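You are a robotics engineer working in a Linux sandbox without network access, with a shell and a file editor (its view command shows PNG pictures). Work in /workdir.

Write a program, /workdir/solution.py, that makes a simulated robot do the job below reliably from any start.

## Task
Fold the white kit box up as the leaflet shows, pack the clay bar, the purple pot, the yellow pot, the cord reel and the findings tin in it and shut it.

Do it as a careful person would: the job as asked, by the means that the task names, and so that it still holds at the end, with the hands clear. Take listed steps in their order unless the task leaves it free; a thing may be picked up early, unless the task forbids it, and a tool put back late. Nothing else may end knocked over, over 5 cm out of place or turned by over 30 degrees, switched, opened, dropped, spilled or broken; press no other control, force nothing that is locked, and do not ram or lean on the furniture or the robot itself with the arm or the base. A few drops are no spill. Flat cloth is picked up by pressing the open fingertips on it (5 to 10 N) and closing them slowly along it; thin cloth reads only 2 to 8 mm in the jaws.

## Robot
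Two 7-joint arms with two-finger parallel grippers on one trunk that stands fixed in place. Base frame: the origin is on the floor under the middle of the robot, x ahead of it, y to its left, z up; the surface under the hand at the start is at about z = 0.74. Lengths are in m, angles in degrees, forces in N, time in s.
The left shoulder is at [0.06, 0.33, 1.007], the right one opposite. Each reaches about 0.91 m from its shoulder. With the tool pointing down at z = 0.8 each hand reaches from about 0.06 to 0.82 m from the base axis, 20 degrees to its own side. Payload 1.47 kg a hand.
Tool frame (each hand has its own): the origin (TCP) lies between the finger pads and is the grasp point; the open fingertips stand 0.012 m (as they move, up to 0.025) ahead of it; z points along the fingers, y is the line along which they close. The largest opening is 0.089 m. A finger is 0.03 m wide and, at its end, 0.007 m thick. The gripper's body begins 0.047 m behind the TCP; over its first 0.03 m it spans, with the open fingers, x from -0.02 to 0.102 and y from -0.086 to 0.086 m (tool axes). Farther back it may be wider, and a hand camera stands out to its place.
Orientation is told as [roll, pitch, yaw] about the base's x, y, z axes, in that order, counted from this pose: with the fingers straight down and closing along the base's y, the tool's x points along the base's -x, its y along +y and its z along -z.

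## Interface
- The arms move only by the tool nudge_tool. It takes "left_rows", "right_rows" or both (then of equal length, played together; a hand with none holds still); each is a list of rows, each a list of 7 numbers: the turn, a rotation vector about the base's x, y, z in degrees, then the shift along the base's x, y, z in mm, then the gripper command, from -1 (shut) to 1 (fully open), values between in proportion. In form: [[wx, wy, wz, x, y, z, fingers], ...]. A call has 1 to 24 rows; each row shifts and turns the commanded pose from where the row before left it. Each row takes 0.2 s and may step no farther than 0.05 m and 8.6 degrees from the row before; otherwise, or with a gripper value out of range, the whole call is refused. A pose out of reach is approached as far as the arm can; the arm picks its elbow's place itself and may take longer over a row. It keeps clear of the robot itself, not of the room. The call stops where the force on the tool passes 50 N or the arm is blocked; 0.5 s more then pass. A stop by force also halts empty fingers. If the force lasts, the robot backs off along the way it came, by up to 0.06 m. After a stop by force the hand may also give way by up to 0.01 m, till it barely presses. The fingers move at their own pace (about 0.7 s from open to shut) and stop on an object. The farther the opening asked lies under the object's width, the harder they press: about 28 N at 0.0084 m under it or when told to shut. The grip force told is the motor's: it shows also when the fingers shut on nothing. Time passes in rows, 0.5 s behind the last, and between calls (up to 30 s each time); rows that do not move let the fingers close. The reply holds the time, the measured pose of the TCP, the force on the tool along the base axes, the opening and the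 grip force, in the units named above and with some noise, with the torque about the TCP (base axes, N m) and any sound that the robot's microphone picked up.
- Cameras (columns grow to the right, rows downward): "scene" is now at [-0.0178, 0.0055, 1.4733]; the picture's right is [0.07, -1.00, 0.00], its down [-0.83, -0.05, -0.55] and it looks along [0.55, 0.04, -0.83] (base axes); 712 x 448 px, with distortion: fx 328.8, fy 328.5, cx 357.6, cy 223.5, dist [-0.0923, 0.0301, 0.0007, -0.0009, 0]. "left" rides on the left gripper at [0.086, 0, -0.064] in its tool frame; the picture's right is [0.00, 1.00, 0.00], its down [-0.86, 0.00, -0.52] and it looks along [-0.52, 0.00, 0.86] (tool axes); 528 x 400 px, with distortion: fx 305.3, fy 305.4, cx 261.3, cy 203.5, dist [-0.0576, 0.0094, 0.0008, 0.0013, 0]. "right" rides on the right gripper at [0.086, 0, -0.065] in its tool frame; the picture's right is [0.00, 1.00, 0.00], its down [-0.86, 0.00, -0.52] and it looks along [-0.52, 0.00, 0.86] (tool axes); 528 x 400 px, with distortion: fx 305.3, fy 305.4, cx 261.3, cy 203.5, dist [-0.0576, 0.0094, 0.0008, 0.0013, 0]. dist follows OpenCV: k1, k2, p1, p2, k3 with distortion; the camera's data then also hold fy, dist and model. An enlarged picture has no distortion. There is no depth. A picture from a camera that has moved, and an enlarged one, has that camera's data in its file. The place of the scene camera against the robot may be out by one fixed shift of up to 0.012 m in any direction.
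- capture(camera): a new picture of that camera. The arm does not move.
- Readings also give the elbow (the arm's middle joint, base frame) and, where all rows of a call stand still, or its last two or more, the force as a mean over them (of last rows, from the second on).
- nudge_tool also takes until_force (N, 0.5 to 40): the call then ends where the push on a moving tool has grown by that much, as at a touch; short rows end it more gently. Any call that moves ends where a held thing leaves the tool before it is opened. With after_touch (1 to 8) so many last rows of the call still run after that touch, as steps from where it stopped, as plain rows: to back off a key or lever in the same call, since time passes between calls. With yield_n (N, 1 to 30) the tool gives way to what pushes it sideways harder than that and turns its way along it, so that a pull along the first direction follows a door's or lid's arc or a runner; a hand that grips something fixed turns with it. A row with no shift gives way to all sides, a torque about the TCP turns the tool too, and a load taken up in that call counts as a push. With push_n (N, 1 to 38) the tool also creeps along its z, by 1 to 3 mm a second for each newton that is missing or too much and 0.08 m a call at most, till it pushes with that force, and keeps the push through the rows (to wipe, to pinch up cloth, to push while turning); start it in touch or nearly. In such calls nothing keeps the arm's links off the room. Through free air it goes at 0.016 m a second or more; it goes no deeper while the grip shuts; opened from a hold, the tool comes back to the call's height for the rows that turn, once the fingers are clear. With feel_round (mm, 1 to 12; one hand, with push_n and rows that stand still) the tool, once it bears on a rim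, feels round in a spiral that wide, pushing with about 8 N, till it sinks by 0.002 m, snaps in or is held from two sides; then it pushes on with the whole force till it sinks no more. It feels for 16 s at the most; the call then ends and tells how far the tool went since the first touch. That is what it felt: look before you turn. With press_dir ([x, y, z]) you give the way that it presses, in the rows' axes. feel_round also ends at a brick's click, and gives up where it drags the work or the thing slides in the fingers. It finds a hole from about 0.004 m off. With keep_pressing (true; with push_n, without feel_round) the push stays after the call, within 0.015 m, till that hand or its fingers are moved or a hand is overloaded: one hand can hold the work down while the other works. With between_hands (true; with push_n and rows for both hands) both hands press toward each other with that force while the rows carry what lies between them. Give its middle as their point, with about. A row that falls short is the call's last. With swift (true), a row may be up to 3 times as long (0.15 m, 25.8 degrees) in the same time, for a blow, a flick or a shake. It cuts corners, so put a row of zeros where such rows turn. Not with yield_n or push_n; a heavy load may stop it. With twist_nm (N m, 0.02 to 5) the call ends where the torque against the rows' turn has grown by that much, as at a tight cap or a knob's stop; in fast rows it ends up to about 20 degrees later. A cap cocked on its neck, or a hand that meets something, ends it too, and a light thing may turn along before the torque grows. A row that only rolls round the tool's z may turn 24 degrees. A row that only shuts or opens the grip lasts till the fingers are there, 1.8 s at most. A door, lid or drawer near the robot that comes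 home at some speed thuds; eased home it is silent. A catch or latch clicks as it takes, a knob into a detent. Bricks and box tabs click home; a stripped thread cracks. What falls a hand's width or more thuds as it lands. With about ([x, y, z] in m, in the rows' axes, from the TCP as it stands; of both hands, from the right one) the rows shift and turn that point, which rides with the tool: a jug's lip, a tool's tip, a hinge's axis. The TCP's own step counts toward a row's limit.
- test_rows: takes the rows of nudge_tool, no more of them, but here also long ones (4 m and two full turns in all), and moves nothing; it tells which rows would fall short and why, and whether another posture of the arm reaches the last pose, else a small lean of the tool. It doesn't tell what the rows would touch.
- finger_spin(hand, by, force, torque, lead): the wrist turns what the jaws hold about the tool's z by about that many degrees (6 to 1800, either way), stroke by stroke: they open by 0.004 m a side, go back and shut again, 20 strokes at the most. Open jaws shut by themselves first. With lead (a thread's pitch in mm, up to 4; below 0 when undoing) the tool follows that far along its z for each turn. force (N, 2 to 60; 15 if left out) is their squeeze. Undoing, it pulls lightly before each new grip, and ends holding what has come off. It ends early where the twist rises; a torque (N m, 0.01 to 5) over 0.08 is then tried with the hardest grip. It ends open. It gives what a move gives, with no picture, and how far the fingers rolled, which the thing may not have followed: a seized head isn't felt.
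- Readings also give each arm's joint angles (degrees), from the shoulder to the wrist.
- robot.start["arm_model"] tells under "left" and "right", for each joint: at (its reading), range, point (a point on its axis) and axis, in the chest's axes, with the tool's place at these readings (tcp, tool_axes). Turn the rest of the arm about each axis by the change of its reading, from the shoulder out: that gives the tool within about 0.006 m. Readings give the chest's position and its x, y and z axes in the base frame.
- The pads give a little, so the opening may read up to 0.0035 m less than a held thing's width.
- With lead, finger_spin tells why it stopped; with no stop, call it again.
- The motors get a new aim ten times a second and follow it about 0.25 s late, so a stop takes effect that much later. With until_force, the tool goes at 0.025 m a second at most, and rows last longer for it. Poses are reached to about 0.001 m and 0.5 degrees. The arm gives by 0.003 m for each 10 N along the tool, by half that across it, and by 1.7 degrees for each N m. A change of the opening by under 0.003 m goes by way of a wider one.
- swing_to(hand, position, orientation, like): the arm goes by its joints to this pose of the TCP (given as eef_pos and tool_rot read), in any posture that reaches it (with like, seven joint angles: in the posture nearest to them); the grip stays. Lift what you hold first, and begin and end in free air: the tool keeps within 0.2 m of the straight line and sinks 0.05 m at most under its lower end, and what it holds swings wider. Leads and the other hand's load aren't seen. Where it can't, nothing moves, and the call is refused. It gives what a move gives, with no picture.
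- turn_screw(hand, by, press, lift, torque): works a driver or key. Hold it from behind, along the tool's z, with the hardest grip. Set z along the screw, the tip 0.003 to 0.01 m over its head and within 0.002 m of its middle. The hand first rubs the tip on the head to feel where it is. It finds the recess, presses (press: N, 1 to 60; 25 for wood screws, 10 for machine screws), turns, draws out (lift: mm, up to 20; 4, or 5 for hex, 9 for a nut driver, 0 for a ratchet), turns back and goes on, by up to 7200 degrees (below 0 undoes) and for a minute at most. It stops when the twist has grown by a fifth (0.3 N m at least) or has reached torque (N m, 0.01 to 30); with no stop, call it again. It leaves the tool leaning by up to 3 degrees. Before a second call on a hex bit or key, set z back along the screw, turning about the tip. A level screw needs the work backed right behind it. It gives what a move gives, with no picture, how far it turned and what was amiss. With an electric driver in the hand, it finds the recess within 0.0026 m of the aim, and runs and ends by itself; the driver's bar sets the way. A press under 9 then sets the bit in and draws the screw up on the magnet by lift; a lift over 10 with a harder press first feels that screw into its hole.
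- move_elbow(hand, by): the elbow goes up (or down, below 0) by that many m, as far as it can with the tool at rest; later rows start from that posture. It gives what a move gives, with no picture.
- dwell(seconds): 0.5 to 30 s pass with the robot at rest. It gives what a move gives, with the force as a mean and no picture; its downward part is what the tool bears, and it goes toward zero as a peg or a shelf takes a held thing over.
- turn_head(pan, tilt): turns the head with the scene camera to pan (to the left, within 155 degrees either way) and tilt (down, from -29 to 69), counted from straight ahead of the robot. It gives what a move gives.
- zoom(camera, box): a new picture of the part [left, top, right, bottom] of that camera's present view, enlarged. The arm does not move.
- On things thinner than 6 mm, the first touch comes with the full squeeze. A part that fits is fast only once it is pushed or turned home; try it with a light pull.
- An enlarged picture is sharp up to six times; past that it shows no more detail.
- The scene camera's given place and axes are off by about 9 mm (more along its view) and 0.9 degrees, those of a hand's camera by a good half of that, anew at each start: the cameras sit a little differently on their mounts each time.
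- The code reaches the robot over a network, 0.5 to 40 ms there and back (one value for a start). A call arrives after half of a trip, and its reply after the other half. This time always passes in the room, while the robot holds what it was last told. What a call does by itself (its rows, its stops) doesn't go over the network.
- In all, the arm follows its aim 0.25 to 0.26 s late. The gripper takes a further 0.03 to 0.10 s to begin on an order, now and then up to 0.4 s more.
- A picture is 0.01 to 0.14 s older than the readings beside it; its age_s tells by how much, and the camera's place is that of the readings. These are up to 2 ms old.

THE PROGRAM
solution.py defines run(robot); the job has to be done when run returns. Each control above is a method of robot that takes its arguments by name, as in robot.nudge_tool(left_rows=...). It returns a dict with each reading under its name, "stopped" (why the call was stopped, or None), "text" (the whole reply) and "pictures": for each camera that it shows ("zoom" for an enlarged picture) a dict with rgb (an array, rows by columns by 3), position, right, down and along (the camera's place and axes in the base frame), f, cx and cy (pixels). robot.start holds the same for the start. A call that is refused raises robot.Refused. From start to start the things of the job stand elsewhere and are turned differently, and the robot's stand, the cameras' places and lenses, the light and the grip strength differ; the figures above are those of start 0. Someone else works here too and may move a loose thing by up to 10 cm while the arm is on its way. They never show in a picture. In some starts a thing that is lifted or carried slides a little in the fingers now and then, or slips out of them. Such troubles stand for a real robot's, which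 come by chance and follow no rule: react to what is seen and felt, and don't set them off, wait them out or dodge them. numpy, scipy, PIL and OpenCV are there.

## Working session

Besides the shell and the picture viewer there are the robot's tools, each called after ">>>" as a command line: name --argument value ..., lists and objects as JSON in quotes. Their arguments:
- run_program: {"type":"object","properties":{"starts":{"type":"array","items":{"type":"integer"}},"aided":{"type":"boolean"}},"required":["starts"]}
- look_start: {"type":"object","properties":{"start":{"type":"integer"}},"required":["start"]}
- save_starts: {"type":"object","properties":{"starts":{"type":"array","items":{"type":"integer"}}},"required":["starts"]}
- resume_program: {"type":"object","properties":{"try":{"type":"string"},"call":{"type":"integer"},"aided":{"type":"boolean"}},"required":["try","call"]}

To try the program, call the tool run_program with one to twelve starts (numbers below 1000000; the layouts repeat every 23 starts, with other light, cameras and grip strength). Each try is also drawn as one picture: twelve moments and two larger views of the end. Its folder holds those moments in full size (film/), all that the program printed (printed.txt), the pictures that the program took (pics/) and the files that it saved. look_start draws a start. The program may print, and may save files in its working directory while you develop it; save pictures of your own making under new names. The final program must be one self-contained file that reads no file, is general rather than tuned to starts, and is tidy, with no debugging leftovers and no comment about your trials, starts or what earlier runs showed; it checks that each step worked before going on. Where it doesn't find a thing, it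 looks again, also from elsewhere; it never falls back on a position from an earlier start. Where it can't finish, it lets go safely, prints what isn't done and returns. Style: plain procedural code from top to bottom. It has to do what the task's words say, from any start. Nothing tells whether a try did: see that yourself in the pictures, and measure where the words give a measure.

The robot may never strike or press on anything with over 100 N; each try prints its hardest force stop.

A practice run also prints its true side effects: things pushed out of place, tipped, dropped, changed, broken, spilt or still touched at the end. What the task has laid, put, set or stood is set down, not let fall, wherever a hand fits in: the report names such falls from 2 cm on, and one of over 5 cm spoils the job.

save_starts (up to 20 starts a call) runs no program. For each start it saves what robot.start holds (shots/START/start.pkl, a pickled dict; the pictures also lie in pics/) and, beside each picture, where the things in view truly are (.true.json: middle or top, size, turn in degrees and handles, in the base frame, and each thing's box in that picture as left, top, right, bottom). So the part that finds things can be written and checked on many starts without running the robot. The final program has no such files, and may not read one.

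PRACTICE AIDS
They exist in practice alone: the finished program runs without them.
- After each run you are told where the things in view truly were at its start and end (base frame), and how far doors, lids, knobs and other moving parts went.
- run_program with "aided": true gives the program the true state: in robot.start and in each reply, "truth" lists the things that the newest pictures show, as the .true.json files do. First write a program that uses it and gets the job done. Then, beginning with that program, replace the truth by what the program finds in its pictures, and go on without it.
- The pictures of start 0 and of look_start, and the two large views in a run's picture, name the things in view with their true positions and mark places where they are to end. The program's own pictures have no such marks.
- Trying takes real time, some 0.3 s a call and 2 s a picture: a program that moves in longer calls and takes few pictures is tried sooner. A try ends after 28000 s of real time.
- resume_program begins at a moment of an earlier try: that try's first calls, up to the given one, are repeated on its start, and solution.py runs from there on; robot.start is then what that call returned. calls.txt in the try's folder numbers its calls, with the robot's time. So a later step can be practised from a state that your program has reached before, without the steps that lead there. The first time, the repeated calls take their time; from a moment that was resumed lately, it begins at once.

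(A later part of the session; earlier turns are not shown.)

```bash
cd /workdir; cat src/p7.py
```

```text
# ---------------------------------------------------------------- carrying the things

BAR_SLOTS = [(51, 0)]
ROUND_SLOTS = [(13, 36), (13, -36), (-33, 36), (-33, -36)]


def footprint(name, yaw):
    """Points round a thing's middle, along its outline."""
    length, width, _ = THINGS[name][0]
    outline = ring(mirrored([(-length / 2, width / 2), (length / 2, width / 2)]), 8)
    if length == width:
        outline *= length / 2 / np.linalg.norm(outline, axis=1, keepdims=True)
    return np.c_[outline, np.zeros(len(outline))] @ about_z(yaw).T


def obstacles(skip):
    """Points on the box, in the space under its panels and on all things but one."""
    axes, origin = panel_frames(S["folds"])["lid"]
    lid = np.array([(x, y, 1.5) for x in range(145, 260, 20) for y in range(-60, 61, 20)]) @ axes.T + origin
    card = np.r_[box_points(), lid]
    points = [card] + [card[card[:, 2] > drop] - drop * UP for drop in range(25, 200, 25)]
    for name in set(S["things"]) - {skip}:
        outline = base_of(name) + footprint(name, S["things"][name][2] - S["box"][2])
        points += [outline + THINGS[name][0][2] * part * UP for part in (0.5, 1)]
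    return np.concatenate(points)


def clearance(pose, width, points):
    """The least gap between the hand, opened so wide, and these points or the clutter on the table."""
    half, sunk = width / 2, 24 - tip_ahead(width / 44.5 - 1)
    blocks = np.array([  # each from and to: (toward the camera, aside, up from the fingertips)
        [(-15.5, half, 0), (15.5, half + 7, 8)], [(-15.5, half, 8), (15.5, half + 13, 39)],
        [(-15.5, 0, 39), (15.5, half + 22, 58)], [(-20, 0, 58 - sunk), (20, 49 + 0.42 * width, 85)],
        [(-33, 0, 69 - sunk), (33, 50, 144)], [(33, 0, 72 - sunk), (105, 22, 108)],
        [(-58, 0, 102 - sunk), (0, 40, 144)], [(-55, 0, 144), (55, 55, 330)]])
    axes = tool_axes(pose[3:]) * (1, 1, -1)
    local = (points - pose[:3]) @ axes
    local[:, 1] = abs(local[:, 1])
    outside = np.maximum(blocks[:, 0] - local[:, None], local[:, None] - blocks[:, 1])
    gaps = np.linalg.norm(outside.clip(0), axis=-1) + outside.max(-1).clip(max=0)
    skin = np.array([(x, s * high[1], z) for low, high in blocks for x in np.linspace(low[0], high[0], 3)
                     for z in np.linspace(low[2], high[2], 4) for s in (1, 0, -1)]) @ axes.T + pose[:3]
    return min(gaps.min(), headroom(to_world(skin)).min() - 5)


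def cross_to(hand, goal, name=None):
    """Bring the hand to a pose, climbing only over what is in the way of it or of the named thing."""
    start, goal = np.r_[tip(hand), turn_of(hand)], np.array(goal, float)
    for pose in (start, goal):
        home = bearing(shoulder(hand) - pose[:3])
        pose[3] = (pose[3] - home) % 360 + home
    goal[3] += 360 * round((bearing(shoulder(hand) - start[:3]) - bearing(shoulder(hand) - goal[:3])) / 360)
    points, parts = obstacles(name), np.linspace(0, 1, 13)[:, None]
    width = max(opening(hand), 44.5 * (S["grip"][hand] + 1))
    radius = 30 + (THINGS[name][0][0] / 2 if name else 0)
    aside = np.r_[np.cross(UP, goal[:3] - start[:3]), 0, 0, 0] / (np.linalg.norm((goal - start)[:2]) + 20)
    routes = []
    for bow in (0, 50, -50, 100, -100):
        poses = start + (goal - start) * parts + aside * bow * np.sin(np.pi * parts ** 1.5)
        if not S["held"]:  # upright for most of the way, which keeps the wrist away from the shoulder
            poses[:, 4:] = start[4:] * (1 - 3 * parts).clip(0) + goal[4:] * (3 * parts - 2).clip(0)
        for pose in poses:
            pose[3:] = within_reach(hand, pose[:3], pose[3:])
            under = points[np.linalg.norm(points[:, :2] - pose[:2], axis=1) < radius, 2]
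            pose[2] = max([pose[2], 42, *(under + 22)])
            while clearance(pose, width, points) < 12 and pose[2] < 260:
                pose[2] += 12
        raised = np.maximum(poses[:, 2] - np.linspace(start[2], goal[2], 13), 0) > 1
        heights = np.pad(poses[:, 2] * raised, 1)
        poses[:, 2] = np.max([poses[:, 2], heights[2:], heights[:-2]], 0)
        off_table = np.max(30 - charted("ledge", to_world(poses[:, :3]))).clip(0) if S["held"] else 0
        routes.append((poses[:, 2].mean() + 0.1 * abs(bow) + 2 * off_table, bow, poses))
    poses = min(routes)[2]
    if not S["held"] and wandering(hand) > 32:  # left as it is, the elbow would swing outward on the way
        move(hand, *poses[:5], step=45)
        right_the_elbow(hand)
        poses = poses[5:]
    move(hand, *poses, goal, step=25 if S["held"] else 45)


def grip_pose(base, azimuth, pitch):
    """The fingertips' place and turn when they hold a thing that stands at base, leaning away from their camera."""
    turn = (azimuth, -pitch * cosd(azimuth), -pitch * sind(azimuth))
    depth = (17 - 15.5 * sind(pitch)) / cosd(pitch)
    return np.r_[np.add(base, 22 * UP) + tool_axes(turn)[:, 2] * depth, turn]


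def can_reach(hand, pose):
    """Not too far, the camera clear of the arm, and not so near the right shoulder that the elbow swings outward."""
    lean, wrist = np.linalg.norm(pose[4:]), pose[:3] - 271 * tool_axes(pose[3:])[:, 2]
    if hand == "right" and np.linalg.norm((wrist - shoulder(hand))[:2]) < min(245 + 8 * lean, 370):
        return False
    camera_clear = abs(wrapped(pose[3] - bearing(shoulder(hand) - pose[:3]))) > 50
    return camera_clear and stretch(hand, pose[:3], pose[3:]) <= (13 if lean > 47 else 0)


def base_of(name):
    place = S["things"][name]
    return to_box((*place[:2], S["table"] + 3 * in_tray(place)))


def plan_grip(name):
    """The best way to take a thing: its worth, the least gap, the hand, the azimuth, the pitch and the span held."""
    length, width, _ = THINGS[name][0]
    holds = [(azimuth, width) for azimuth in range(0, 360, 12)]
    if length != width:
        yaw = S["things"][name][2] - S["box"][2]
        holds = [(yaw, width), (yaw + 90, length), (yaw + 180, width), (yaw + 270, length)]
    points, ways = obstacles(name), []
    for hand in SIGN:
        for azimuth, span in holds:
            for pitch in range(0, 55, 6):
                pose = grip_pose(base_of(name), azimuth, pitch)
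                if can_reach(hand, pose):
                    gap = clearance(pose, span + 16, points)
                    arm = pose[:3] - shoulder(hand)
                    strain = 0.03 * abs(wrapped(azimuth - bearing(arm))) + 0.01 * np.linalg.norm(arm)
                    strain += 0.03 * max(-SIGN[hand] * pose[1], 0) + max(stretch(hand, pose[:3], pose[3:]), 0)
                    strain += 0.3 * max(370 - np.linalg.norm(arm[:2]), 0)
                    worth = 3 * min(gap, 5) + 0.5 * min(gap, 22) - 0.25 * pitch - 0.1 * span - strain
                    ways.append((worth, gap, hand, azimuth, pitch, span))
    return max(ways, default=(0, -np.inf, None, 0, 0, width))


def holding(hand, span):
    return span - 6 < opening(hand) < span + 4


def pick_up(name):
    """Take a thing and lift it off."""
    _, gap, hand, azimuth, pitch, span = plan_grip(name)
    if gap < -1:
        raise RuntimeError(f"there is no room for the fingers round the {name}")
    pose, wide = grip_pose(base_of(name), azimuth, pitch), (span + 16) / 44.5 - 1
    make_way(hand)
    S["grip"][hand] = wide
    cross_to(hand, pose + (0, 0, 50, 0, 0, 0), name)
    pause(0.5)
    before = S["things"][name]
    if not see_thing(name, before, 14, capture(hand), 0.4) or np.linalg.norm((S["things"][name] - before)[:2]) > 9:
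        raise RuntimeError(f"the {name} has moved")
    if name == "clay bar":
        azimuth += (S["things"][name][2] - before[2] + 90) % 180 - 90
    pose = grip_pose(base_of(name), azimuth, pitch)
    pose[:3] -= tool_axes(pose[3:])[:, 2] * (tip_ahead(span / 44.5 - 1) - tip_ahead(wide))
    move(hand, pose + (0, 0, 30, 0, 0, 0))
    if shift(hand, pose[:3] - tip(hand), 10, until_force=5) and tip(hand)[2] > pose[2] + 4:
        raise RuntimeError(f"the fingers came down on the {name}")
    shift(hand, (0, 0, 0), grip=(span - 14) / 44.5 - 1)
    if not holding(hand, span):
        raise RuntimeError(f"the {name} was missed")
    S["held"] = (name, hand, pitch, span, azimuth - (S["things"][name][2] - S["box"][2]))
    shift(hand, (0, 0, 20), 2)


def set_down(goal, nudge=0):
    """Lower the held thing until it stands, push it a little along x if asked to, and let go."""
    name, hand, _, span, _ = S["held"]
    cross_to(hand, goal + (-nudge, 0, 38, 0, 0, 0), name)
    touched = shift(hand, (0, 0, -46), 20, until_force=3)
    if not holding(hand, span):
        raise RuntimeError(f"the {name} slipped out of the fingers")
    if not touched or tip(hand)[2] > goal[2] + 14:
        raise RuntimeError(f"the {name} did not come to stand")
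    shift(hand, (nudge, 0, 0.5), 2)
    shift(hand, (0, 0, 0), grip=(span + 9) / 44.5 - 1)
    S["held"], S["things"][name] = None, np.r_[to_world(goal[:3])[:2], goal[3] + S["box"][2] - S["held"][4]]
    shift(hand, (0, 0, 75 - tip(hand)[2]), 5)
    park(hand)


def room_round(world_places, busy):
    """How far places on the table are from its edge, from its clutter and from the busy points."""
    gap = np.min(np.linalg.norm(world_places[:, None, :2] - busy[:, :2], axis=-1), 1)
    return np.min([gap, charted("room", world_places) - 10, charted("ledge", world_places)], 0)


def stand_aside(box):
    """Stand the held thing on the table: near, easy to take again and clear of the box's way to a pose."""
    name, hand, pitch, span, _ = S["held"]
    grid = level_grid(S["box"][:2] + (100, 0), 400, 20, 0).reshape(-1, 3)
    points, stage = obstacles(name), STAGES[S["stage"]]
    busy = np.r_[to_world(points)[::3, :2], swept(stage, box[None])[0], laid_at(stage["fingers"], box[None])[0]]
    gap = room_round(grid, busy) - THINGS[name][0][0] / 2
    for pose in (S["box"], box):
        gap[inside(stage["outline"].tolist(), to_box(grid, pose))] = -100
    strain = np.array([min(stretch(h, place, (0, 0, 0)) for h in SIGN) for place in to_box(grid)]).clip(0)
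    cost = 0.05 * np.linalg.norm(to_box(grid) - tip(hand), axis=1) + 0.5 * strain - gap.clip(max=35)
    for place in to_box(grid[np.argsort(cost)[:60]]):
        for swing in (0, 30, -30, 60, -60):
            pose = grip_pose(place, bearing(place - shoulder(hand)) + swing, pitch)
            if can_reach(hand, pose) and clearance(pose, span + 9, points) > 8:
                set_down(pose)
                see_from_head(name)
                return
    raise RuntimeError(f"there is no room to stand the {name}")


def plan_draw(name):
    """How shut fingertips best get onto a thing's top: the least gap, the hand, its pose and the way to draw."""
    top, points = base_of(name) + (THINGS[name][0][2] + 5) * UP, obstacles(name)
    poses = [(hand, np.r_[top, toward + side, lean * cosd(toward), lean * sind(toward)]) for hand in SIGN
             for toward in range(0, 360, 12) for side in (90, -90) for lean in (10, 22, 32, 42)]
    poses = [(clearance(pose, 0, points), hand, pose) for hand, pose in poses if can_reach(hand, pose)]
    if not poses:
        raise RuntimeError(f"the {name} is out of reach")
    gap, hand, pose = max(poses, key=lambda way: min(way[0], 30) - 0.1 * np.linalg.norm(way[2][4:])
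                          - 0.2 * max(stretch(way[1], top, way[2][3:]), -15))

    def worth(way):
        path = pose + np.outer((0.3, 0.6, 1), np.r_[way, 0, 0, 0])
        room = room_round(to_world(path[:, :3]), to_world(points))
        tight = min(*(room - 22), *(clearance(at, 0, points) for at in path), 5)
        upright, leaning = (stretch(hand, path[-1, :3], turn) for turn in ((0, 0, 0), pose[3:]))
        return 8 * tight + min(room[-1], 90) - 0.4 * max(upright, 0) - 4 * max(leaning + 10, 0)

    ways = [length * about_z(toward)[:, 0] for toward in range(0, 360, 12) for length in (40, 60)]
    return gap, hand, pose, max(ways, key=worth)


def draw_out(name):
    """Press on a thing that cannot be gripped where it lies and draw it out. Tells whether there was room to."""
    gap, hand, pose, way = plan_draw(name)
    if gap < -6:
        return False
    make_way(hand)
    S["grip"][hand] = -1
    cross_to(hand, pose + (0, 0, 20, 0, 0, 0), name)
    touch_down(hand, THINGS[name][0][2])
    shift(hand, (0, 0, 0), 3, push_n=6, press_dir=-UP)
    shift(hand, way, 18, push_n=6, press_dir=-UP)
    S["things"][name] += (*world_way(way)[:2], 0)
    shift(hand, (0, 0, 45), 3)
    return True


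def make_room(name):
    """Give the fingers room round a thing: stand a neighbour aside, draw the thing out or slide the box away."""
    place = S["things"][name]
    loose = set(S["things"]) - set(S["packed"]) - {name}
    neighbours = [other for other in loose if gap_to(other, place) < 110 and plan_grip(other)[1] > 2]
    if neighbours:
        pick_up(min(neighbours, key=lambda other: gap_to(other, place)))
        stand_aside(S["box"])
    elif not draw_out(name):
        place_box("lid")


# ---------------------------------------------------------------- packing

def count_packed():
    """Find the box again, and in it what has been packed. What now lies elsewhere no longer counts."""
    park_both()
    view = look()
    for name, place in list(S["packed"].items()):
        S["things"][name] = np.r_[to_world((*place[:2], 0))[:2], place[2] + S["box"][2]]
        if not see_thing(name, S["things"][name], 14, view, 0.5) and see_from_head(name):
            del S["packed"][name]


def free_slot():
    """The hand's pose at the first slot that has room for the held thing and the fingers, and the nudge into it."""
    name, hand, pitch, span, twist = S["held"]
    slots, azimuths, nudge = ROUND_SLOTS, (0, 180), 6
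    if name == "clay bar":
        slots, azimuths, nudge = BAR_SLOTS, (twist + 90, twist - 90), 0 if S["packed"] else 6
    for x, y in slots:
        outline = to_world(footprint(name, 90) + (x - nudge, y, 0))
        if all(gap_to(other, outline).min() > 2 for other in set(S["things"]) - {name}):
            poses = [grip_pose((x, y, 3), azimuth, pitch) for azimuth in azimuths]
            gaps = [clearance(pose - (nudge, 0, 0, 0, 0, 0), span + 9, obstacles(name)) if can_reach(hand, pose) else -9
                    for pose in poses]
            if max(gaps) > (1 if pitch else -3):
                return poses[np.argmax(gaps)], nudge
    return None


def pack(name):
    """Put a thing into the tray. Room is made round it first; if taken at a slant, it may be stood nearer first."""
    for _ in range(7):
        count_packed()
        if name in S["packed"]:
            return
        find_thing(name)
        cramped = plan_grip(name)[1] < 2
        if cramped and not in_tray(S["things"][name]):
            make_room(name)
            continue
        if not cramped:
            pick_up(name)
            slot = free_slot()
            if slot is None:
                stand_aside(S["box"])
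                continue
            set_down(*slot)
        S["packed"][name] = np.r_[base_of(name)[:2], S["things"][name][2] - S["box"][2]]
    raise RuntimeError(f"the {name} does not go into the tray")
```

```bash
cd /workdir; cat src/p2.py
```

```text
# ---------------------------------------------------------------- the card

def mirrored(half):
    return half + [(x, -y) for x, y in reversed(half)]


def ring(outline, spacing=20):
    corners = np.array(outline, float)
    return np.concatenate([np.linspace(a, b, int(np.linalg.norm(b - a) / spacing) + 1, endpoint=False)
                           for a, b in zip(corners, np.roll(corners, -1, 0))])


def cut_card():
    """Each panel as it lies flat: what it hangs on, a point of its crease, the way out from there, its outline."""
    panels = {
        "floor": (None, (0, 0), (1, 0), mirrored([(-76.6, 89), (76.6, 89)])),
        "front": ("floor", (-76.6, 0), (-1, 0), mirrored([(-125.8, 90.5), (-76.6, 90.5)])),
        "rim": ("front", (-125.8, 0), (-1, 0), mirrored([(-132.6, 86), (-125.8, 86)])),
        "inner": ("rim", (-132.6, 0), (-1, 0), mirrored([(-179.5, 31), (-182.5, 33), (-182.5, 65), (-179.5, 67),
                                                         (-179.5, 83.3), (-132.6, 86)])),
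        "back": ("floor", (76.6, 0), (1, 0), mirrored([(76.6, 89.5), (125.8, 89.5)])),
        "lid": ("back", (125.8, 0), (1, 0), mirrored([(125.8, 84.5), (268, 84.5)])),
        "flap": ("lid", (268, 0), (1, 0), mirrored([(268, 80), (308, 69)])),
    }
    for side, s in SIGN.items():
        for name, parent, crease, way, outline in (
                ("side", "floor", (0, 89), (0, s), [(-73.3, 89), (-73.3, 138.2), (73.3, 138.2), (73.3, 89)]),
                ("front ear", side + " side", (-73.3, 0), (-1, 0),
                 [(-73.3, 92), (-133, 92), (-133, 126.5), (-113, 136.5), (-73.3, 136.5)]),
                ("back ear", side + " side", (73.3, 0), (1, 0),
                 [(73.3, 92), (129.5, 92), (129.5, 126.5), (109.5, 136.5), (73.3, 136.5)]),
                ("wing", "lid", (0, 84.5), (0, s),
                 [(131.5, 84.5), (137, 98.5), (148.5, 109.5), (161, 118), (178, 125.7), (246, 125.7), (263, 84.5)])):
            panels[side + " " + name] = (parent, (crease[0], s * crease[1]), way, [(x, s * y) for x, y in outline])
    return panels


PANELS = cut_card()


def inside(outline, points):
    """Which of the points lie within the outline."""
    x, y = points[..., 0], points[..., 1]
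    odd = np.zeros(x.shape, bool)
    for (x0, y0), (x1, y1) in zip(outline, outline[1:] + outline[:1]):
        if y0 != y1:
            odd ^= ((y0 > y) != (y1 > y)) & (x < x0 + (y - y0) * (x1 - x0) / (y1 - y0))
    return odd


def edge_marks(name):
    """Points along a flat panel's cut edges, and the way out of the card at each."""
    outline = PANELS[name][3]
    points, ways = [], []
    for a, b in zip(np.array(outline), np.roll(outline, -1, 0)):
        length = np.linalg.norm(b - a)
        out = np.array([b[1] - a[1], a[0] - b[0]]) / length
        if inside(outline, (a + b) / 2 + out / 2):
            out = -out
        for along in np.arange(2 + (length - 4) % 4 / 2, length - 1.9, 4):
            point = a + (b - a) * along / length
            if not any(inside(other[3], point + out / 2) for other in PANELS.values()):
                points.append([*point, 0])
                ways.append([*out, 0])
    return np.array(points).reshape(-1, 3), np.array(ways).reshape(-1, 3)


MARKS = {name: edge_marks(name) for name in PANELS}
BROW = np.linspace((-125.7, -78, 0), (-125.7, 78, 0), 40)  # the crease that shows as an edge once the rim is on top


def panel_frames(folds):
    """For each panel, the turn and shift that take it from flat to folded."""
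    frames = {}
    for name, (parent, crease, way, _) in PANELS.items():
        axes, origin = frames.get(parent, (np.eye(3), np.zeros(3)))
        fold = rotation(np.array([way[1], -way[0], 0]) * folds[name])
        pivot = np.array([*crease, 1.5])
        frames[name] = (axes @ fold, origin + axes @ (pivot - fold @ pivot))
    return frames


# ---------------------------------------------------------------- pictures

def arm_shapes():
    """Both arms as rods (one end, the other, radius) in the world."""
    rods = []
    for hand in SIGN:
        origin, axes = world_tool(hand)
        x, y, z = axes.T
        wide = opening(hand) / 2
        elbow, root = np.array(S["now"][hand + "_elbow"]) * 1000, to_world(shoulder(hand))
        rods += [(hand, origin + 22 * z + s * wide * y, origin - 30 * z + s * wide * y, 22) for s in (1, -1)]
        rods += [(hand, origin - 45 * z - (25 + wide) * y, origin - 45 * z + (25 + wide) * y, 32),
                 (hand, origin - 70 * z, origin - 70 * z + 85 * x, 35), (hand, origin - 90 * z, origin - 260 * z, 68),
                 (None, origin - 270 * z, elbow, 95), (None, elbow, root, 80), (None, root, root + 90 * UP, 125)]
    return rods


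def as_view(picture, camera):
    rods = [rod[1:] for rod in arm_shapes() if rod[0] != camera]
    if camera in SIGN:
        rods += [rod[1:] for rod in arm_shapes() if rod[0] == camera][:2]
    return {"camera": camera, "rgb": np.asarray(picture["rgb"], np.float32), "arms": rods,
            "origin": np.array(picture["position"]) * 1000,
            "axes": np.array([picture["right"], picture["down"], picture["along"]]).T,
            "focus": np.array([picture["f"], picture.get("fy", picture["f"])]),
            "middle": np.array([picture["cx"], picture["cy"]]), "lens": picture.get("dist", [0] * 5)}


def capture(camera):
    return as_view(S["robot"].capture(camera=camera)["pictures"][camera], camera)


def zoom(world_points):
    """An enlarged picture from the head that takes in these points."""
    pixels = project(S["overview"], world_points)
    height, width = S["overview"]["rgb"].shape[:2]
    low, high = pixels.min(0), pixels.max(0)
    half = np.array([width, height]) / 2 * np.clip(np.max((high - low) / (width, height)), 1 / 6, 1)
    middle = np.clip((low + high) / 2, half, (width, height) - half)
    box = [int(v) for v in (*(middle - half), *(middle + half))]
    return as_view(S["robot"].zoom(camera="scene", box=box)["pictures"]["zoom"], "scene")


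def eye(view):
    """The camera's place and axes in the world, corrected for how it sits on its mount."""
    error = S["mount"][view["camera"]]
    return view["origin"] + view["axes"] @ error[:3], view["axes"] @ rotation(error[3:])


def project(view, world_points):
    origin, axes = eye(view)
    local = (world_points - origin) @ axes
    x, y = (np.clip(local[..., k] / np.maximum(local[..., 2], 1), -1.6, 1.6) for k in (0, 1))
    k1, k2, p1, p2, k3 = view["lens"]
    r2 = x * x + y * y
    scale = 1 + r2 * (k1 + r2 * (k2 + r2 * k3))
    bent = np.stack([x * scale + 2 * p1 * x * y + p2 * (r2 + 2 * x * x),
                     y * scale + 2 * p2 * x * y + p1 * (r2 + 2 * y * y)], -1)
    return bent * view["focus"] + view["middle"]


def sample(image, pixels):
    u, v = pixels[..., 0].astype(np.float32), pixels[..., 1].astype(np.float32)
    return cv2.remap(image, u, v, cv2.INTER_LINEAR, borderMode=cv2.BORDER_REPLICATE)


def in_sight(view, world_points, bulk=1.0):
    """Which points are in the picture and not behind an arm. With less bulk the arms are taken to be slimmer."""
    origin = eye(view)[0]
    pixels = project(view, world_points)
    free = np.all((pixels > 4) & (pixels < np.array(view["rgb"].shape[1::-1]) - 5), -1)
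    rays = world_points - origin
    rays = rays / np.linalg.norm(rays, axis=-1, keepdims=True)
    for a, b, radius in view["arms"]:
        for part in np.linspace(0, 1, int(2 * np.linalg.norm(b - a) / radius) + 2):
            ball = a + (b - a) * part - origin
            along = np.maximum(rays @ ball, 0)
            free &= ball @ ball - along ** 2 > (bulk * radius) ** 2
    return free


def level_grid(centre, half, size, height):
    """World points on a level square, x along the columns and y along the rows."""
    steps = np.arange(-round(half / size), round(half / size) + 1) * size
    x, y = np.meshgrid(centre[0] + steps, centre[1] + steps)
    return np.stack([x, y, np.full(x.shape, S["table"] + height)], -1)


def from_above(view, grid):
    """The picture laid onto a level grid."""
    pixels = project(view, grid)
    middle = len(grid) // 2
    blur = 0.4 * np.linalg.norm(pixels[middle, middle + 1] - pixels[middle, middle])
    return sample(cv2.GaussianBlur(view["rgb"], (0, 0), max(blur, 0.3)), pixels)


# ---------------------------------------------------------------- seeing the box

def card_edges(view, names, box, folds):
    """Where the camera sees these panels' cut edges: each a point, one 1 mm to its darker side and one 1 mm on.

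    A panel that lies shows its outline against the table. One that stands shows the dark band of the cut itself.
    """
    frames = panel_frames(folds)
    camera = to_box(eye(view)[0], box)
    marks = []
    for name in names:
        axes, origin = frames[name]
        points, ways = MARKS[name]
        borders = [(points + 3 * UP, ways, ways)]
        if axes[2, 2] < 0.9:
            toward = (camera - origin) @ axes - points
            shown = np.sum(ways * toward, 1) > 0.3 * np.linalg.norm(toward, axis=1)
            borders = [(points[shown], ways[shown], UP), (points[shown] + 3 * UP, ways[shown], -UP)]
        if axes[2, 2] < -0.5 and name == "rim":
            out = np.tile([1.0, 0, 0], (len(BROW), 1))
            borders = [(BROW, out, out)]
        for at, out, dark in borders:
            marks += list(np.stack([at, at + dark, at + np.cross(UP, out), at + 3 * out], 1) @ axes.T + origin)
    marks = np.array(marks).reshape(-1, 4, 3)
    points = marks[:, 0]
    rays = (camera - points) / np.linalg.norm(camera - points, axis=1, keepdims=True)
    seen = in_sight(view, to_world(points, box))
    for name, (axes, origin) in frames.items():
        start, way = (points - origin) @ axes, rays @ axes
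        far = (1.5 - start[:, 2]) / np.where(abs(way[:, 2]) < 1e-6, 1e-6, way[:, 2])
        seen &= ~((far > 1) & inside(PANELS[name][3], start + way * far[:, None]))
        beside = (marks[:, 3] - origin) @ axes
        seen &= ~((abs(beside[:, 2] - 1.5) < 2.5) & inside(PANELS[name][3], beside))
    return marks[seen, :3]


def find_edges(view, world_marks, span):
    """Near each mark, where the picture falls from light to dark: that pixel, mm per pixel outward, the contrast."""
    pixels = project(view, world_marks)
    along = pixels[:, 2] - pixels[:, 0]
    along /= np.linalg.norm(along, axis=1, keepdims=True)
    out = along[:, ::-1] * (1, -1)
    out *= np.where(np.sum(out * (pixels[:, 1] - pixels[:, 0]), 1, keepdims=True) < 0, -1, 1)
    scale = view["focus"][0] / np.linalg.norm(world_marks[:, 0] - eye(view)[0], axis=1, keepdims=True)
    offsets = np.arange(-span - 2.5, span + 2.6, 0.25)
    line = pixels[:, :1] + (out * scale)[:, None] * offsets[:, None]
    blue = np.ascontiguousarray(view["rgb"][..., 2])
    profile = sum(sample(blue, line + (along * scale * k)[:, None]) for k in (-1.3, 0, 1.3)) / 3
    profile = cv2.GaussianBlur(profile, (9, 1), 1.5)
    fall = (profile[:, :-8] - profile[:, 8:])[:, 5:-5]
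    fall = fall / (np.maximum(profile[:, :-8], profile[:, 8:])[:, 5:-5].max(1, keepdims=True) + 20)
    offsets = offsets[9:-9]
    peak = np.argmax((fall * (1 - 0.4 * (offsets / span) ** 2))[:, 1:-1], 1) + 1
    before, at, after = (fall[np.arange(len(fall)), peak + k] for k in (-1, 0, 1))
    found = offsets[peak] + np.clip(0.125 * (after - before) / np.maximum(2 * at - before - after, 1e-6), -0.25, 0.25)
    return pixels[:, 0] + out * scale * found[:, None], out / scale, at


def match_edges(view, names, box, span):
    marks = card_edges(view, names, box, S["folds"])
    if len(marks) < 10:
        raise RuntimeError("the box is hidden")
    pixels, out, contrast = find_edges(view, to_world(marks, box), span)
    clear = contrast > 0.08
    return marks[clear, 0], pixels[clear], out[clear]


def misfit(view, match, box):
    points, pixels, out = match
    return np.sum((project(view, to_world(points, box)) - pixels) * out, 1)


def fit_box(view, names, box, spans):
    """The box's pose laid onto the picture's edges, and the share of them that agree, in the worse of its two axes."""
    start = np.array(box, float)
    for span in spans:
        match = match_edges(view, names, box, span)
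        box = least_squares(lambda pose: np.r_[misfit(view, match, pose), 0.1 * (pose - start)], box,
                            loss="cauchy", f_scale=span / 5).x
    marks = card_edges(view, names, box, S["folds"])
    agree = find_edges(view, to_world(marks, box), 2)[2] > 0.08
    along = (marks[:, 2] - marks[:, 0])[:, :2] ** 2
    return box, np.min((agree @ along + 3) / (along.sum(0) + 4))


def slopes(image):
    return np.stack(np.gradient(cv2.GaussianBlur(image, (0, 0), 1.2))[::-1], -1)


def search_box(view, centre, reach, yaws, size):
    """How well the box's outline can explain the picture within reach of a centre, and the pose that does so."""
    grid = level_grid(centre, reach + 400, size, 3)
    slope = slopes(np.log(from_above(view, grid) + 12) @ (-0.7, 0, 1))
    slope *= in_sight(view, grid)[..., None] / (np.linalg.norm(slope, axis=-1, keepdims=True) + 0.04)
    camera, half = eye(view)[0], round(400 / size)
    outlines = [np.insert(np.array(PANELS[name][3]), 2, 1.5, 1) @ axes.T + origin
                for name, (axes, origin) in panel_frames(S["folds"]).items()]
    best = (-1, None)
    for yaw in yaws:
        shape = np.zeros((2 * half + 1,) * 2, np.uint8)
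        for outline in outlines:
            rays = to_world(outline, (*centre[:2], yaw)) - camera
            flat = (camera + rays * (grid[0, 0, 2] - camera[2]) / rays[:, 2:])[:, :2] - centre[:2]
            cv2.fillPoly(shape, [np.int32(16 * (flat / size + half))], 1, shift=4)
        inward = slopes(np.float32(shape))
        scores = cv2.matchTemplate(np.float32(slope), inward / np.linalg.norm(inward, axis=-1).sum(), cv2.TM_CCORR)
        _, score, _, (column, row) = cv2.minMaxLoc(scores)
        if score > best[0]:
            best = (score, np.array([*grid[row + half, column + half, :2], yaw]))
    return best


def box_points():
    """Points along all edges and creases of the box as it is folded now."""
    rings = {name: ring(panel[3], 8) for name, panel in PANELS.items()}
    return np.concatenate([np.c_[rings[name], np.full(len(rings[name]), 1.5)] @ axes.T + origin
                           for name, (axes, origin) in panel_frames(S["folds"]).items()])


def box_picture(margin=25):
    points = to_world(box_points())
    return zoom(np.concatenate([points + margin * way for way in np.r_[np.eye(3), -np.eye(3)]]))


def family(name):
    """A panel and all that hang on it."""
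    return [name] + [member for child in PANELS if PANELS[child][0] == name for member in family(child)]


def measure_fold(view, name, angles, names, **others):
    """Find the angle of a panel's crease at which the named panels' edges fit the picture best. Gives that fit."""
    def fit(angle):
        marks = to_world(card_edges(view, names, S["box"], {**S["folds"], **others, name: angle}))
        if len(marks) < 3:
            return 0
        pixels, out, contrast = find_edges(view, marks, 2.5)
        error = np.sum((project(view, marks[:, 0]) - pixels) * out, 1)
        return np.sum(np.clip(contrast, 0, 0.25) * np.exp(-0.5 * error ** 2)) / (len(marks) + 10)

    rough = max(angles, key=fit)
    S["folds"][name] = max(rough + np.arange(-2, 2.1, 0.5), key=fit)
    return fit(S["folds"][name])


def look():
    """Find the box again by its steady panels, near where it was or else farther off. Gives the picture."""
    view = box_picture()
    box, share = fit_box(view, S["steady"], S["box"], (7, 4, 2))
    if share < 0.72:
        view = box_picture(130)
        rough = search_box(view, S["box"], 130, S["box"][2] + np.arange(-45, 46, 3), 4)[1]
        for back in (0, 12, 24, -12):
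            other, other_share = fit_box(view, S["steady"], (*to_world((-back, 0, 0), rough)[:2], rough[2]), (7, 4, 2))
            if other_share > share + 0.05:
                box, share = other, other_share
    if share < 0.5:
        raise RuntimeError("the box was lost from sight")
    S["box"] = box
    return view


def calibrate(views):
    """Find the flat card's pose and how each camera sits on its mount. Gives the pose that each picture shows."""
    def misfits(guess):
        S["box"] = guess[:3]
        S["mount"].update(zip(S["mount"], guess[3:].reshape(-1, 6)))
        belief = guess[3:].reshape(-1, 6) / (20, 20, 20, 2, 2, 2)
        return np.concatenate([misfit(view, match, S["box"]) for view, match in zip(views, matches)] + list(belief))

    poses = [search_box(view, S["box"], 55, S["box"][2] + np.arange(-5, 5.1, 1), 2.5)[1] for view in views]
    guess = np.r_[S["box"], np.zeros(18)]
    for spans in ((10, 7), (7, 4), (5, 3), (5, 3, 2)):
        matches = [match_edges(view, PANELS, fit_box(view, PANELS, pose, spans)[0], spans[-1])
                   for view, pose in zip(views, poses)]
        guess = least_squares(misfits, guess, loss="soft_l1", x_scale="jac").x
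        misfits(guess)
        poses = [S["box"]] * len(views)
    return np.array([fit_box(view, PANELS, S["box"], (7, 4, 2))[0] for view in views])


def find_box():
    """Look round for the flat card, feel how high the table is and fix the card's pose from several sides."""
    S["mount"] = {camera: np.zeros(6) for camera in ("scene", *SIGN)}
    for pan, tilt in ((-5, 52), (-45, 50), (35, 50), (-5, 35)):
        S["now"] = S["robot"].turn_head(pan=pan, tilt=tilt)
        score, S["box"] = search_box(capture("scene"), np.array([550, 9.0 * pan]), 400, range(-180, 180, 4), 5)
        if score > 0.35:
            break
    else:
        raise RuntimeError("the flat box was not found")
    S["now"] = S["robot"].turn_head(pan=bearing(S["box"]) - 8, tilt=52)
    park("right")
    S["overview"] = capture("scene")
    views = [box_picture(50)]
    for hand in SIGN:
        make_way(hand)
        for ahead, aside, swing in ((-70, 0, 90), (90, 0, 90), (10, -30, -90)):
            place = about_z(bearing(S["box"]) - S["box"][2]) @ (ahead, aside * SIGN[hand], 210)
            travel(hand, place, (swing * -SIGN[hand] - S["box"][2], 0, 0), grip=1)
            pause(0.5)
            views.append(capture(hand))
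        if hand == min(SIGN, key=lambda hand: stretch(hand, (0, 0, 0), (0, 0, 0))):
            travel(hand, (0, 0, 25), (0, 0, 0))
            if not shift(hand, (0, 0, -45), 20, until_force=3):
                raise RuntimeError("the table was not felt")
            S["table"] += tip(hand)[2] - lowest_corner(hand) - 3.2
        park(hand)
    views.append(box_picture(50))
    poses = calibrate(views)
    if np.abs(poses - S["box"]).max() > 6 or min(fit_box(views[k], PANELS, S["box"], (2,))[1] for k in (0, -1)) < 0.6:
        raise RuntimeError("the pictures of the flat box do not agree")
```

```bash
cd /workdir; cat src/p4.py src/dev.py; cat tools/res.py tools/ld.py tools/ed.py tools/lg.sh
```

```text
# ---------------------------------------------------------------- placing the box

# For each stage: the card's outline, where fingertips come down beside it, what has to lie on the table,
# the right wrist's place nearest to the robot, and the farthest places, each with the hands that may go there.
STAGES = {
    "tray": {
        "outline": ring(mirrored([(-182, 84), (-133, 86), (-133, 137), (129, 137), (132, 88), (176, 126), (247, 126),
                                  (268, 82), (308, 69)])),
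        "fingers": mirrored([(-205, 0), (-190, 0), (-120, 132), (-8, 156), (8, 156), (120, 132)]),
        "resting": mirrored([(-165, 50), (-90, 100), (90, 100)]),
        "wrist": (-275, 0, 0),
        "needs": [[("left", (50, 15, 3), (0, 15, 0))], [("left", (74, 0, 55), (0, 0, 0))],
                  [("left", (120, 78, 11), (0, 0, 15))], [("right", (120, -78, 11), (0, 0, -15))],
                  [("right", (0, -60, 3), (0, 0, 0))], [("right", (-40, -20, 40), (90, 0, -15))]]},
    "lid": {
        "outline": ring(mirrored([(-79, 91), (126, 90), (176, 126), (247, 126), (268, 82), (308, 69)])),
        "fingers": mirrored([(-110, 0), (200, 144), (220, 144), (325, 30)]),
        "resting": mirrored([(-62, 72), (62, 72), (205, 50)]),
        "wrist": (-73, 0, 0),
        "needs": [[("left", (325, 25, 50), (-90, 0, 10)), ("right", (325, -25, 50), (90, 0, -10))],
                  [("left", (205, 40, 3), (0, 0, 0))], [("right", (205, -40, 3), (0, 0, 0))],
                  [("right", (210, -82, 70), (0, 15, 0))], [("right", (260, 0, 90), (90, 0, -10))]]},
}
SPINE = [(x, 0) for x in range(0, 181, 30)]


def laid_at(points, boxes):
    """Points of the box's frame in the world, for each of several poses."""
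    x, y = np.array(points, float).T
    c, s = cosd(boxes[:, 2:]), sind(boxes[:, 2:])
    return np.stack([boxes[:, :1] + c * x - s * y, boxes[:, 1:2] + s * x + c * y], -1)


def swept(stage, boxes):
    """The outline on its way to each of the poses."""
    return np.concatenate([laid_at(stage["outline"], S["box"] + (boxes - S["box"]) * part)
                           for part in (0.25, 0.5, 0.75, 1)], 1)


def crowding(name, stage, boxes):
    """How deep a thing would reach into the room that the box and the fingers need at each pose."""
    return np.maximum(np.max(6 - gap_to(name, swept(stage, boxes)), 1),
                      np.max(21 - gap_to(name, laid_at(stage["fingers"], boxes)), 1)).clip(0)


def hemmed_in(name):
    """Whether a thing lies so close to the box that the fingers cannot take it."""
    near = gap_to(name, laid_at(SPINE, S["box"][None])).min() < 130
    return near and not in_tray(S["things"][name]) and plan_grip(name)[1] < 3


def best_pose(stage, movable, stuck):
    """Where the box should lie: on the table, within both hands' reach, clear of all else and not far off."""
    x, y, yaw = S["box"]
    boxes = np.stack(np.meshgrid(x + np.arange(-260, 61, 10), y + np.arange(-200, 101, 10),
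                                 yaw + np.arange(-60, 61, 4), indexing="ij"), -1).reshape(-1, 3)
    cost = 0.04 * np.linalg.norm((boxes - S["box"]) * (1, 1, 2), axis=1) + 3 * np.any(boxes != S["box"], 1)
    cost += 1.5 * (bearing(boxes.T).clip(max=0) - boxes[:, 2]).clip(0)
    cost += 0.8 * (boxes[:, 2] - 22).clip(0) + 8 * (boxes[:, 2] - 46).clip(0)  # turned farther, the arms would cross
    cost += (240 - np.linalg.norm((shoulder("right", boxes) - stage["wrist"])[:, :2], axis=1)).clip(0)
    cost += 3 * np.max(14 - charted("ledge", laid_at(stage["resting"], boxes)), 1).clip(0)
    for ways in stage["needs"]:
        cost += np.min([stretch(*way, boxes) for way in ways], 0).clip(0)
    for name in stuck:
        cost += 3 * np.max(150 - gap_to(name, laid_at(SPINE, boxes)), 1).clip(0)
    good = np.argsort(cost)[:3000]
    boxes, cost = boxes[good], cost[good]
    cost += 10 * np.max(15 - charted("room", swept(stage, boxes)), 1).clip(0)
    cost += 3 * np.max(45 - charted("room", laid_at(stage["fingers"], boxes)), 1).clip(0)
    for name in movable:
        depth = crowding(name, stage, boxes)
        cost += np.minimum(3 * depth, 25 + 0.2 * depth)
    return boxes[np.argmin(cost)]


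def slide_box(goal):
    """Take the box by a wall that stands and draw it to a pose."""
    hand, place, turn = "right", np.array([-73.0, 0, 25]), (90, 0, 0)
    if S["stage"] == "tray":
        lean = 90 - S["folds"]["left side"]
        hand, place, turn = "left", np.array([0, 89 + 24 * sind(lean), 24 * cosd(lean)]), (0, 0, lean)
    back = -tool_axes(turn)[:, 2]
    travel(hand, place + 45 * back, turn, grip=-0.1, height=110)
    look()
    if np.linalg.norm(tip(hand) - place - 45 * back) > 15:
        raise RuntimeError("the box has moved")
    move(hand, (*(place + 45 * back), *turn), place, step=15)
    shift(hand, (0, 0, 0), grip=-0.85 if S["stage"] == "lid" else -1)
    held, turn = tip(hand), turn_of(hand)
    path = []
    for pose in np.linspace(S["box"], goal, 5)[1:]:
        spin = pose[2] - S["box"][2]
        path.append((*to_box(to_world(held, pose)), turn[0] + spin, *(about_z(spin)[:2, :2] @ turn[1:])))
    move(hand, *path, step=15)
    S["box"] = goal.copy()
    shift(hand, (0, 0, 0), grip=-0.1)
    shift(hand, 60 * back, 3)
    stand_by(hand)
    look()


def place_box(stage):
    """Bring the box to a good pose for a stage of the work. Things in its way are stood aside first."""
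    S.update(stage=stage, placed=None)
    for name in set(THINGS) - set(S["packed"]):
        see_from_head(name)
    loose = [name for name in S["things"] if name not in S["packed"] and not in_tray(S["things"][name])]
    stuck = [name for name in loose if hemmed_in(name)]
    movable = [name for name in loose if name not in stuck]
    goal = best_pose(STAGES[stage], movable, stuck)
    for name in movable:
        if crowding(name, STAGES[stage], goal[None]) > 2:
            pick_up(name)
            stand_aside(goal)
    if np.linalg.norm((goal - S["box"]) * (1, 1, 3)) > 9:
        slide_box(goal)
    if np.linalg.norm((goal - S["box"]) * (1, 1, 3)) > 20:
        raise RuntimeError("the box did not slide into reach")
    S["placed"] = goal


# ================= development only =================
import pickle, re, traceback, time
np.set_printoptions(precision=1, suppress=True, linewidth=200)
LOG = open('log.txt', 'w'); D = {'n': 0, 'T': {}, 'views': [], 'N': {}, 'last': {}, 'depth': 0}
def log(*a):
    LOG.write(re.sub(r'\[ ', '[', re.sub(' +', ' ', ' '.join(map(str, a)))) + '\n'); LOG.flush()
TN = {'left side':'left side','right side':'right side','left front ear':'left front ear','right front ear':'right front ear','left back ear':'left back ear','right back ear':'right back ear','front wall':'front','wall top':'rim','inner wall':'inner','back wall':'back','lid':'lid','lid flap':'flap','left lid wing':'left wing','right lid wing':'right wing'}
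SHORT = {'left side':'LS','right side':'RS','left front ear':'LF','right front ear':'RF','left back ear':'LB','right back ear':'RB','front':'FW','rim':'WT','inner':'IW','back':'BW','lid':'LID','flap':'FL','left wing':'LW','right wing':'RW'}
def true_box():
    N = D['N']
    if 'white kit box' not in N: return None
    b = N['white kit box']; yaw = b['yaw'] + 90; c = np.array(b['centre'][:2]) * 1000
    return np.array([*c, wrapped(yaw)])
def true_folds():
    return {TN[k]: v['now'] for k, v in D['N'].items() if k in TN}
def changes():
    s = ''
    for k, v in true_folds().items():
        if abs(v - D['last'].get(k, 0)) > 1.9: s += f'{SHORT[k]}{v:.0f} '; D['last'][k] = v
    b = true_box()
    if b is not None:
        e = np.r_[to_box((*b[:2], 0))[:2], wrapped(b[2] - S['box'][2]), D['N']['white kit box']['tilt']]
        if np.abs(e - D['last'].get('box', 0)).max() > 1.2: s += f'off{e.round().astype(int)} '; D['last']['box'] = e
    return s
class Proxy:
    def __init__(s, r): s.r = r; s.start = r.start; s.Refused = r.Refused; s.take(r.start)
    def take(s, rep):
        if 'truth' in rep:
            D['N'] = {t['name'].replace('white kit box ', ''): t for t in rep['truth']}; D['T'].update(D['N'])
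    def __getattr__(s, name):
        def f(**kw):
            rep = getattr(s.r, name)(**kw); D['n'] += 1; s.take(rep)
            if 'left_eef_pos' in rep:
                S['now'] = rep
                fr = [x.name for x in traceback.extract_stack()[:-1] if x.name not in ('play', 'f', 'w', '<module>', '<listcomp>')]
                t = f"{D['n']} [{rep['time_s']:.0f}] {'/'.join(fr[-3:])}: "
                for h in SIGN:
                    if h + '_rows' in kw or kw.get('hand') == h or (name == 'dwell' and np.linalg.norm(force(h)) > 1.5):
                        t += f"{h[0].upper()}{tip(h)} f{force(h)} " + (f"w{opening(h):.0f} " if opening(h) > .5 else '')
                    elif np.linalg.norm(force(h)) > 4: t += f"({h[0]}{force(h).round().astype(int)}) "
                t += changes()
                ey = rep['right_elbow'][1] * 1000; D['ey'] = min(D.get('ey', 0), ey)
                if ey < -345 and ('right_rows' in kw or kw.get('hand') == 'right'): t += f"ELBOW{ey:.0f} J{rep['right_joint angles'][:3]} "
                elif 'JOINTS' in globals() and ('right_rows' in kw or kw.get('hand') == 'right'): t += f"e{ey:.0f} J{rep['right_joint angles'][:3]} "
                if rep['stopped']: t += 'STOP ' + ('touch' if 'as much as was asked' in rep['stopped'] else str(rep['stopped'])[:200])
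                for l in rep['text'].split('\n'):
                    if l.strip() and not re.match(r'(time_s|left_|right_|chest|head pan|left joints|right joints|stopped in|stops so|hardest press)', l): t += ' | ' + l[:200]
                log(t)
            return rep
        return f
_as_view = as_view
def as_view(picture, camera):
    v = _as_view(picture, camera)
    D['views'].append({'n': D['n'], 'view': {**v, 'rgb': v['rgb'].astype(np.uint8)}, 'truth': dict(D['N']), 'state': state()})
    return v
def state():
    import copy
    st = copy.deepcopy({k: ({**v, 'rgb': np.zeros(v['rgb'].shape[:2] + (0,))} if k == 'overview' else v) for k, v in S.items() if k not in ('robot', 'now', 'chart')})
    return {**st, 'chart': S['chart']} if 'chart' in S else st
def traced(name, show=None, mark=False):
    g = globals().get(name)
    if g is None: return
    def w(*a, **k):
        if mark: log('>>', name, *[x for x in a if isinstance(x, (str, int))], 'at call', D['n']); D.setdefault('marks', {})[D['n']] = state()
        r = g(*a, **k)
        if show: log('  ', name, show(r, *a))
        return r
    globals()[name] = w
def box_err():
    b = true_box()
    return f"box{S['box']} err{None if b is None else S['box'] - b}"
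traced('calibrate', lambda r, *a: f"{np.abs(r - S['box']).max():.1f} {box_err()} table{S['table']:.1f} " + ' '.join(str(v) for v in S['mount'].values()))
traced('search_box', lambda r, *a: f"{r[0]:.2f} {r[1]}")
def thing_err(n):
    if n not in S['things'] or n not in D['T']: return f'{n}: -'
    t = D['T'][n]; e = S['things'][n] - (*np.array(t['centre'][:2]) * 1000, t['yaw']); e[2] = (e[2] + 90) % 180 - 90 if n == 'clay bar' else 0
    return f'{n} err{e}'
_fit_box = fit_box
def fit_box(*a):
    r = _fit_box(*a)
    if 'chart' in S: log(f"  fit_box {r[1]:.2f} err{r[0] - true_box() if true_box() is not None else None}")
    return r
traced('measure_fold', lambda r, v, n, *a: f"{n} {S['folds'][n]:.0f} fit{r:.2f} true {true_folds().get(n)}")
traced('lid_gap', lambda r: r)
traced('spot', lambda r, v, n, *a: f"{n} {r[1]:.2f}")
traced('best_pose', lambda r, *a: f"{S['box']} -> {r} stuck {a[2]}")
traced('see_thing', lambda r, n, *a: thing_err(n) if r else n + ' unseen')
traced('plan_grip', lambda r, n: f"{n} gap{r[1]:.0f} {r[2:]}")
traced('plan_draw', lambda r, n: f"{n} gap{r[0]:.0f} {r[1:]}")
_attempt = attempt
def attempt(step, *a):
    log('>>', step.__name__, *a, 'at call', D['n']); D.setdefault('marks', {})[D['n']] = state()
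    if 'STOP_AT' in globals() and step.__name__ == STOP_AT: raise KeyboardInterrupt
    return _attempt(step, *a)
_print = print
def print(*a):
    log('PRINT', *a); _print(*a)
def once(step, *a):
    try: step(*a)
    except RuntimeError as e: log('TROUBLE', e)
def from_step(words):
    for w, step, *a in STEPS[[s[0] for s in STEPS].index(words):]:
        if not attempt(step, *a): log('GAVE UP', w); return
_run = run
def run(robot):
    p = Proxy(robot); t0 = time.time()
    try:
        if 'RESUME' in globals():
            S.update(pickle.loads(RESUME)); S['robot'] = p; S['now'] = robot.start; D['n'] = RESUME_N
            if 'left_eef_pos' not in robot.start: pause(0.5)
            dev_run()
        else: _run(p)
    except BaseException: log(traceback.format_exc()[-900:])
    log('END real', round(time.time() - t0), 'elbow', D.get('ey'))
    log('FINAL', ' '.join(f"{SHORT[k]}{v:.0f}" for k, v in ((TN[k], t['now']) for k, t in D['T'].items() if k in TN)))
    for v in D['views']:
        v['view']['rgb'] = cv2.imencode('.jpg', v['view']['rgb'][..., ::-1], [cv2.IMWRITE_JPEG_QUALITY, 98, cv2.IMWRITE_JPEG_SAMPLING_FACTOR, cv2.IMWRITE_JPEG_SAMPLING_FACTOR_444])[1]
        v['state'].pop('chart', None)
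    pickle.dump({'views': D['views'], 'marks': D.get('marks', {}), 'end': state()}, open('data.pkl', 'wb'))
# usage: res.py runs/NNN_startK call "code;code"  -> solution.py that resumes there
import sys,pickle,subprocess,textwrap
subprocess.run('/workdir/tools/build.sh')
D=pickle.load(open(sys.argv[1]+'/data.pkl','rb')); n=int(sys.argv[2])
st=D['marks'].get(n) or [v['state'] for v in D['views'] if v['n']<=n][-1]
if 'chart' in D['end']: st.setdefault('chart',D['end']['chart'])
print('marks',list(D['marks']))
open('/workdir/solution.py','a').write(f"\nRESUME={pickle.dumps(st)!r}\nRESUME_N={n}\ndef dev_run():\n"+textwrap.indent(sys.argv[3],'    ')+'\n')
import sys,pickle,json,time,glob,copy
sys.path.insert(0,'/workdir/tools')
from mont import mont
exec(open('/workdir/prog.py').read())
np.set_printoptions(precision=1, suppress=True, linewidth=200)
TN = {'left side':'left side','right side':'right side','left front ear':'left front ear','right front ear':'right front ear','left back ear':'left back ear','right back ear':'right back ear','front wall':'front','wall top':'rim','inner wall':'inner','back wall':'back','lid':'lid','lid flap':'flap','left lid wing':'left wing','right lid wing':'right wing'}
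def load(d):
    D=pickle.load(open(d+'/data.pkl','rb'))
    for v in D['views']:
        r=v['view']['rgb']
        v['view']['rgb']=(cv2.imdecode(r,1)[...,::-1] if r.ndim<3 else r).astype(np.float32)
        if 'chart' in D['end']: v['state'].setdefault('chart',D['end']['chart'])
    return D
def use(st): S.clear(); S.update(copy.deepcopy(st))
def overlay(v,box=None,names=None,k=1.5,folds=None):
    box=S['box'] if box is None else box
    im=cv2.resize(v['rgb'].astype(np.uint8)[:,:,::-1],None,fx=k,fy=k,interpolation=cv2.INTER_CUBIC)
    m=card_edges(v,names or PANELS,box,folds or S['folds'])
    for p in project(v,to_world(m[:,0],box)): cv2.circle(im,tuple((((p+.5)*k-.5)*16).astype(int).tolist()),12,(0,0,255),-1,cv2.LINE_AA,4)
    return im
def tbox(T):
    b=T['white kit box']; return np.array([b['centre'][0]*1000,b['centre'][1]*1000,wrapped(b['yaw']+90)])
def sub(path, old, new):
    path='/workdir/src/'+path+'.py' if '/' not in path else path
    s=open(path).read()
    assert s.count(old)==1, (path, s.count(old), old)
    open(path,'w').write(s.replace(old,new))
def between(path, a, b, new):
    path='/workdir/src/'+path+'.py' if '/' not in path else path
    s=open(path).read(); i=s.index(a); j=s.index(b,i) if b else len(s)
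    open(path,'w').write(s[:i]+new+s[j:])
#!/bin/bash
cd /workdir; d=${2:-$(ls -d runs/* | tail -1)}; grep -v '^ *File\|\^\^\|^ *r = g(\|else: _run' $d/log.txt | sed -e 's/| stops so far.*//' -e 's/run\///g;s/dev_//' | cut -c1-${W:-190} | tail -${1:-60}
```

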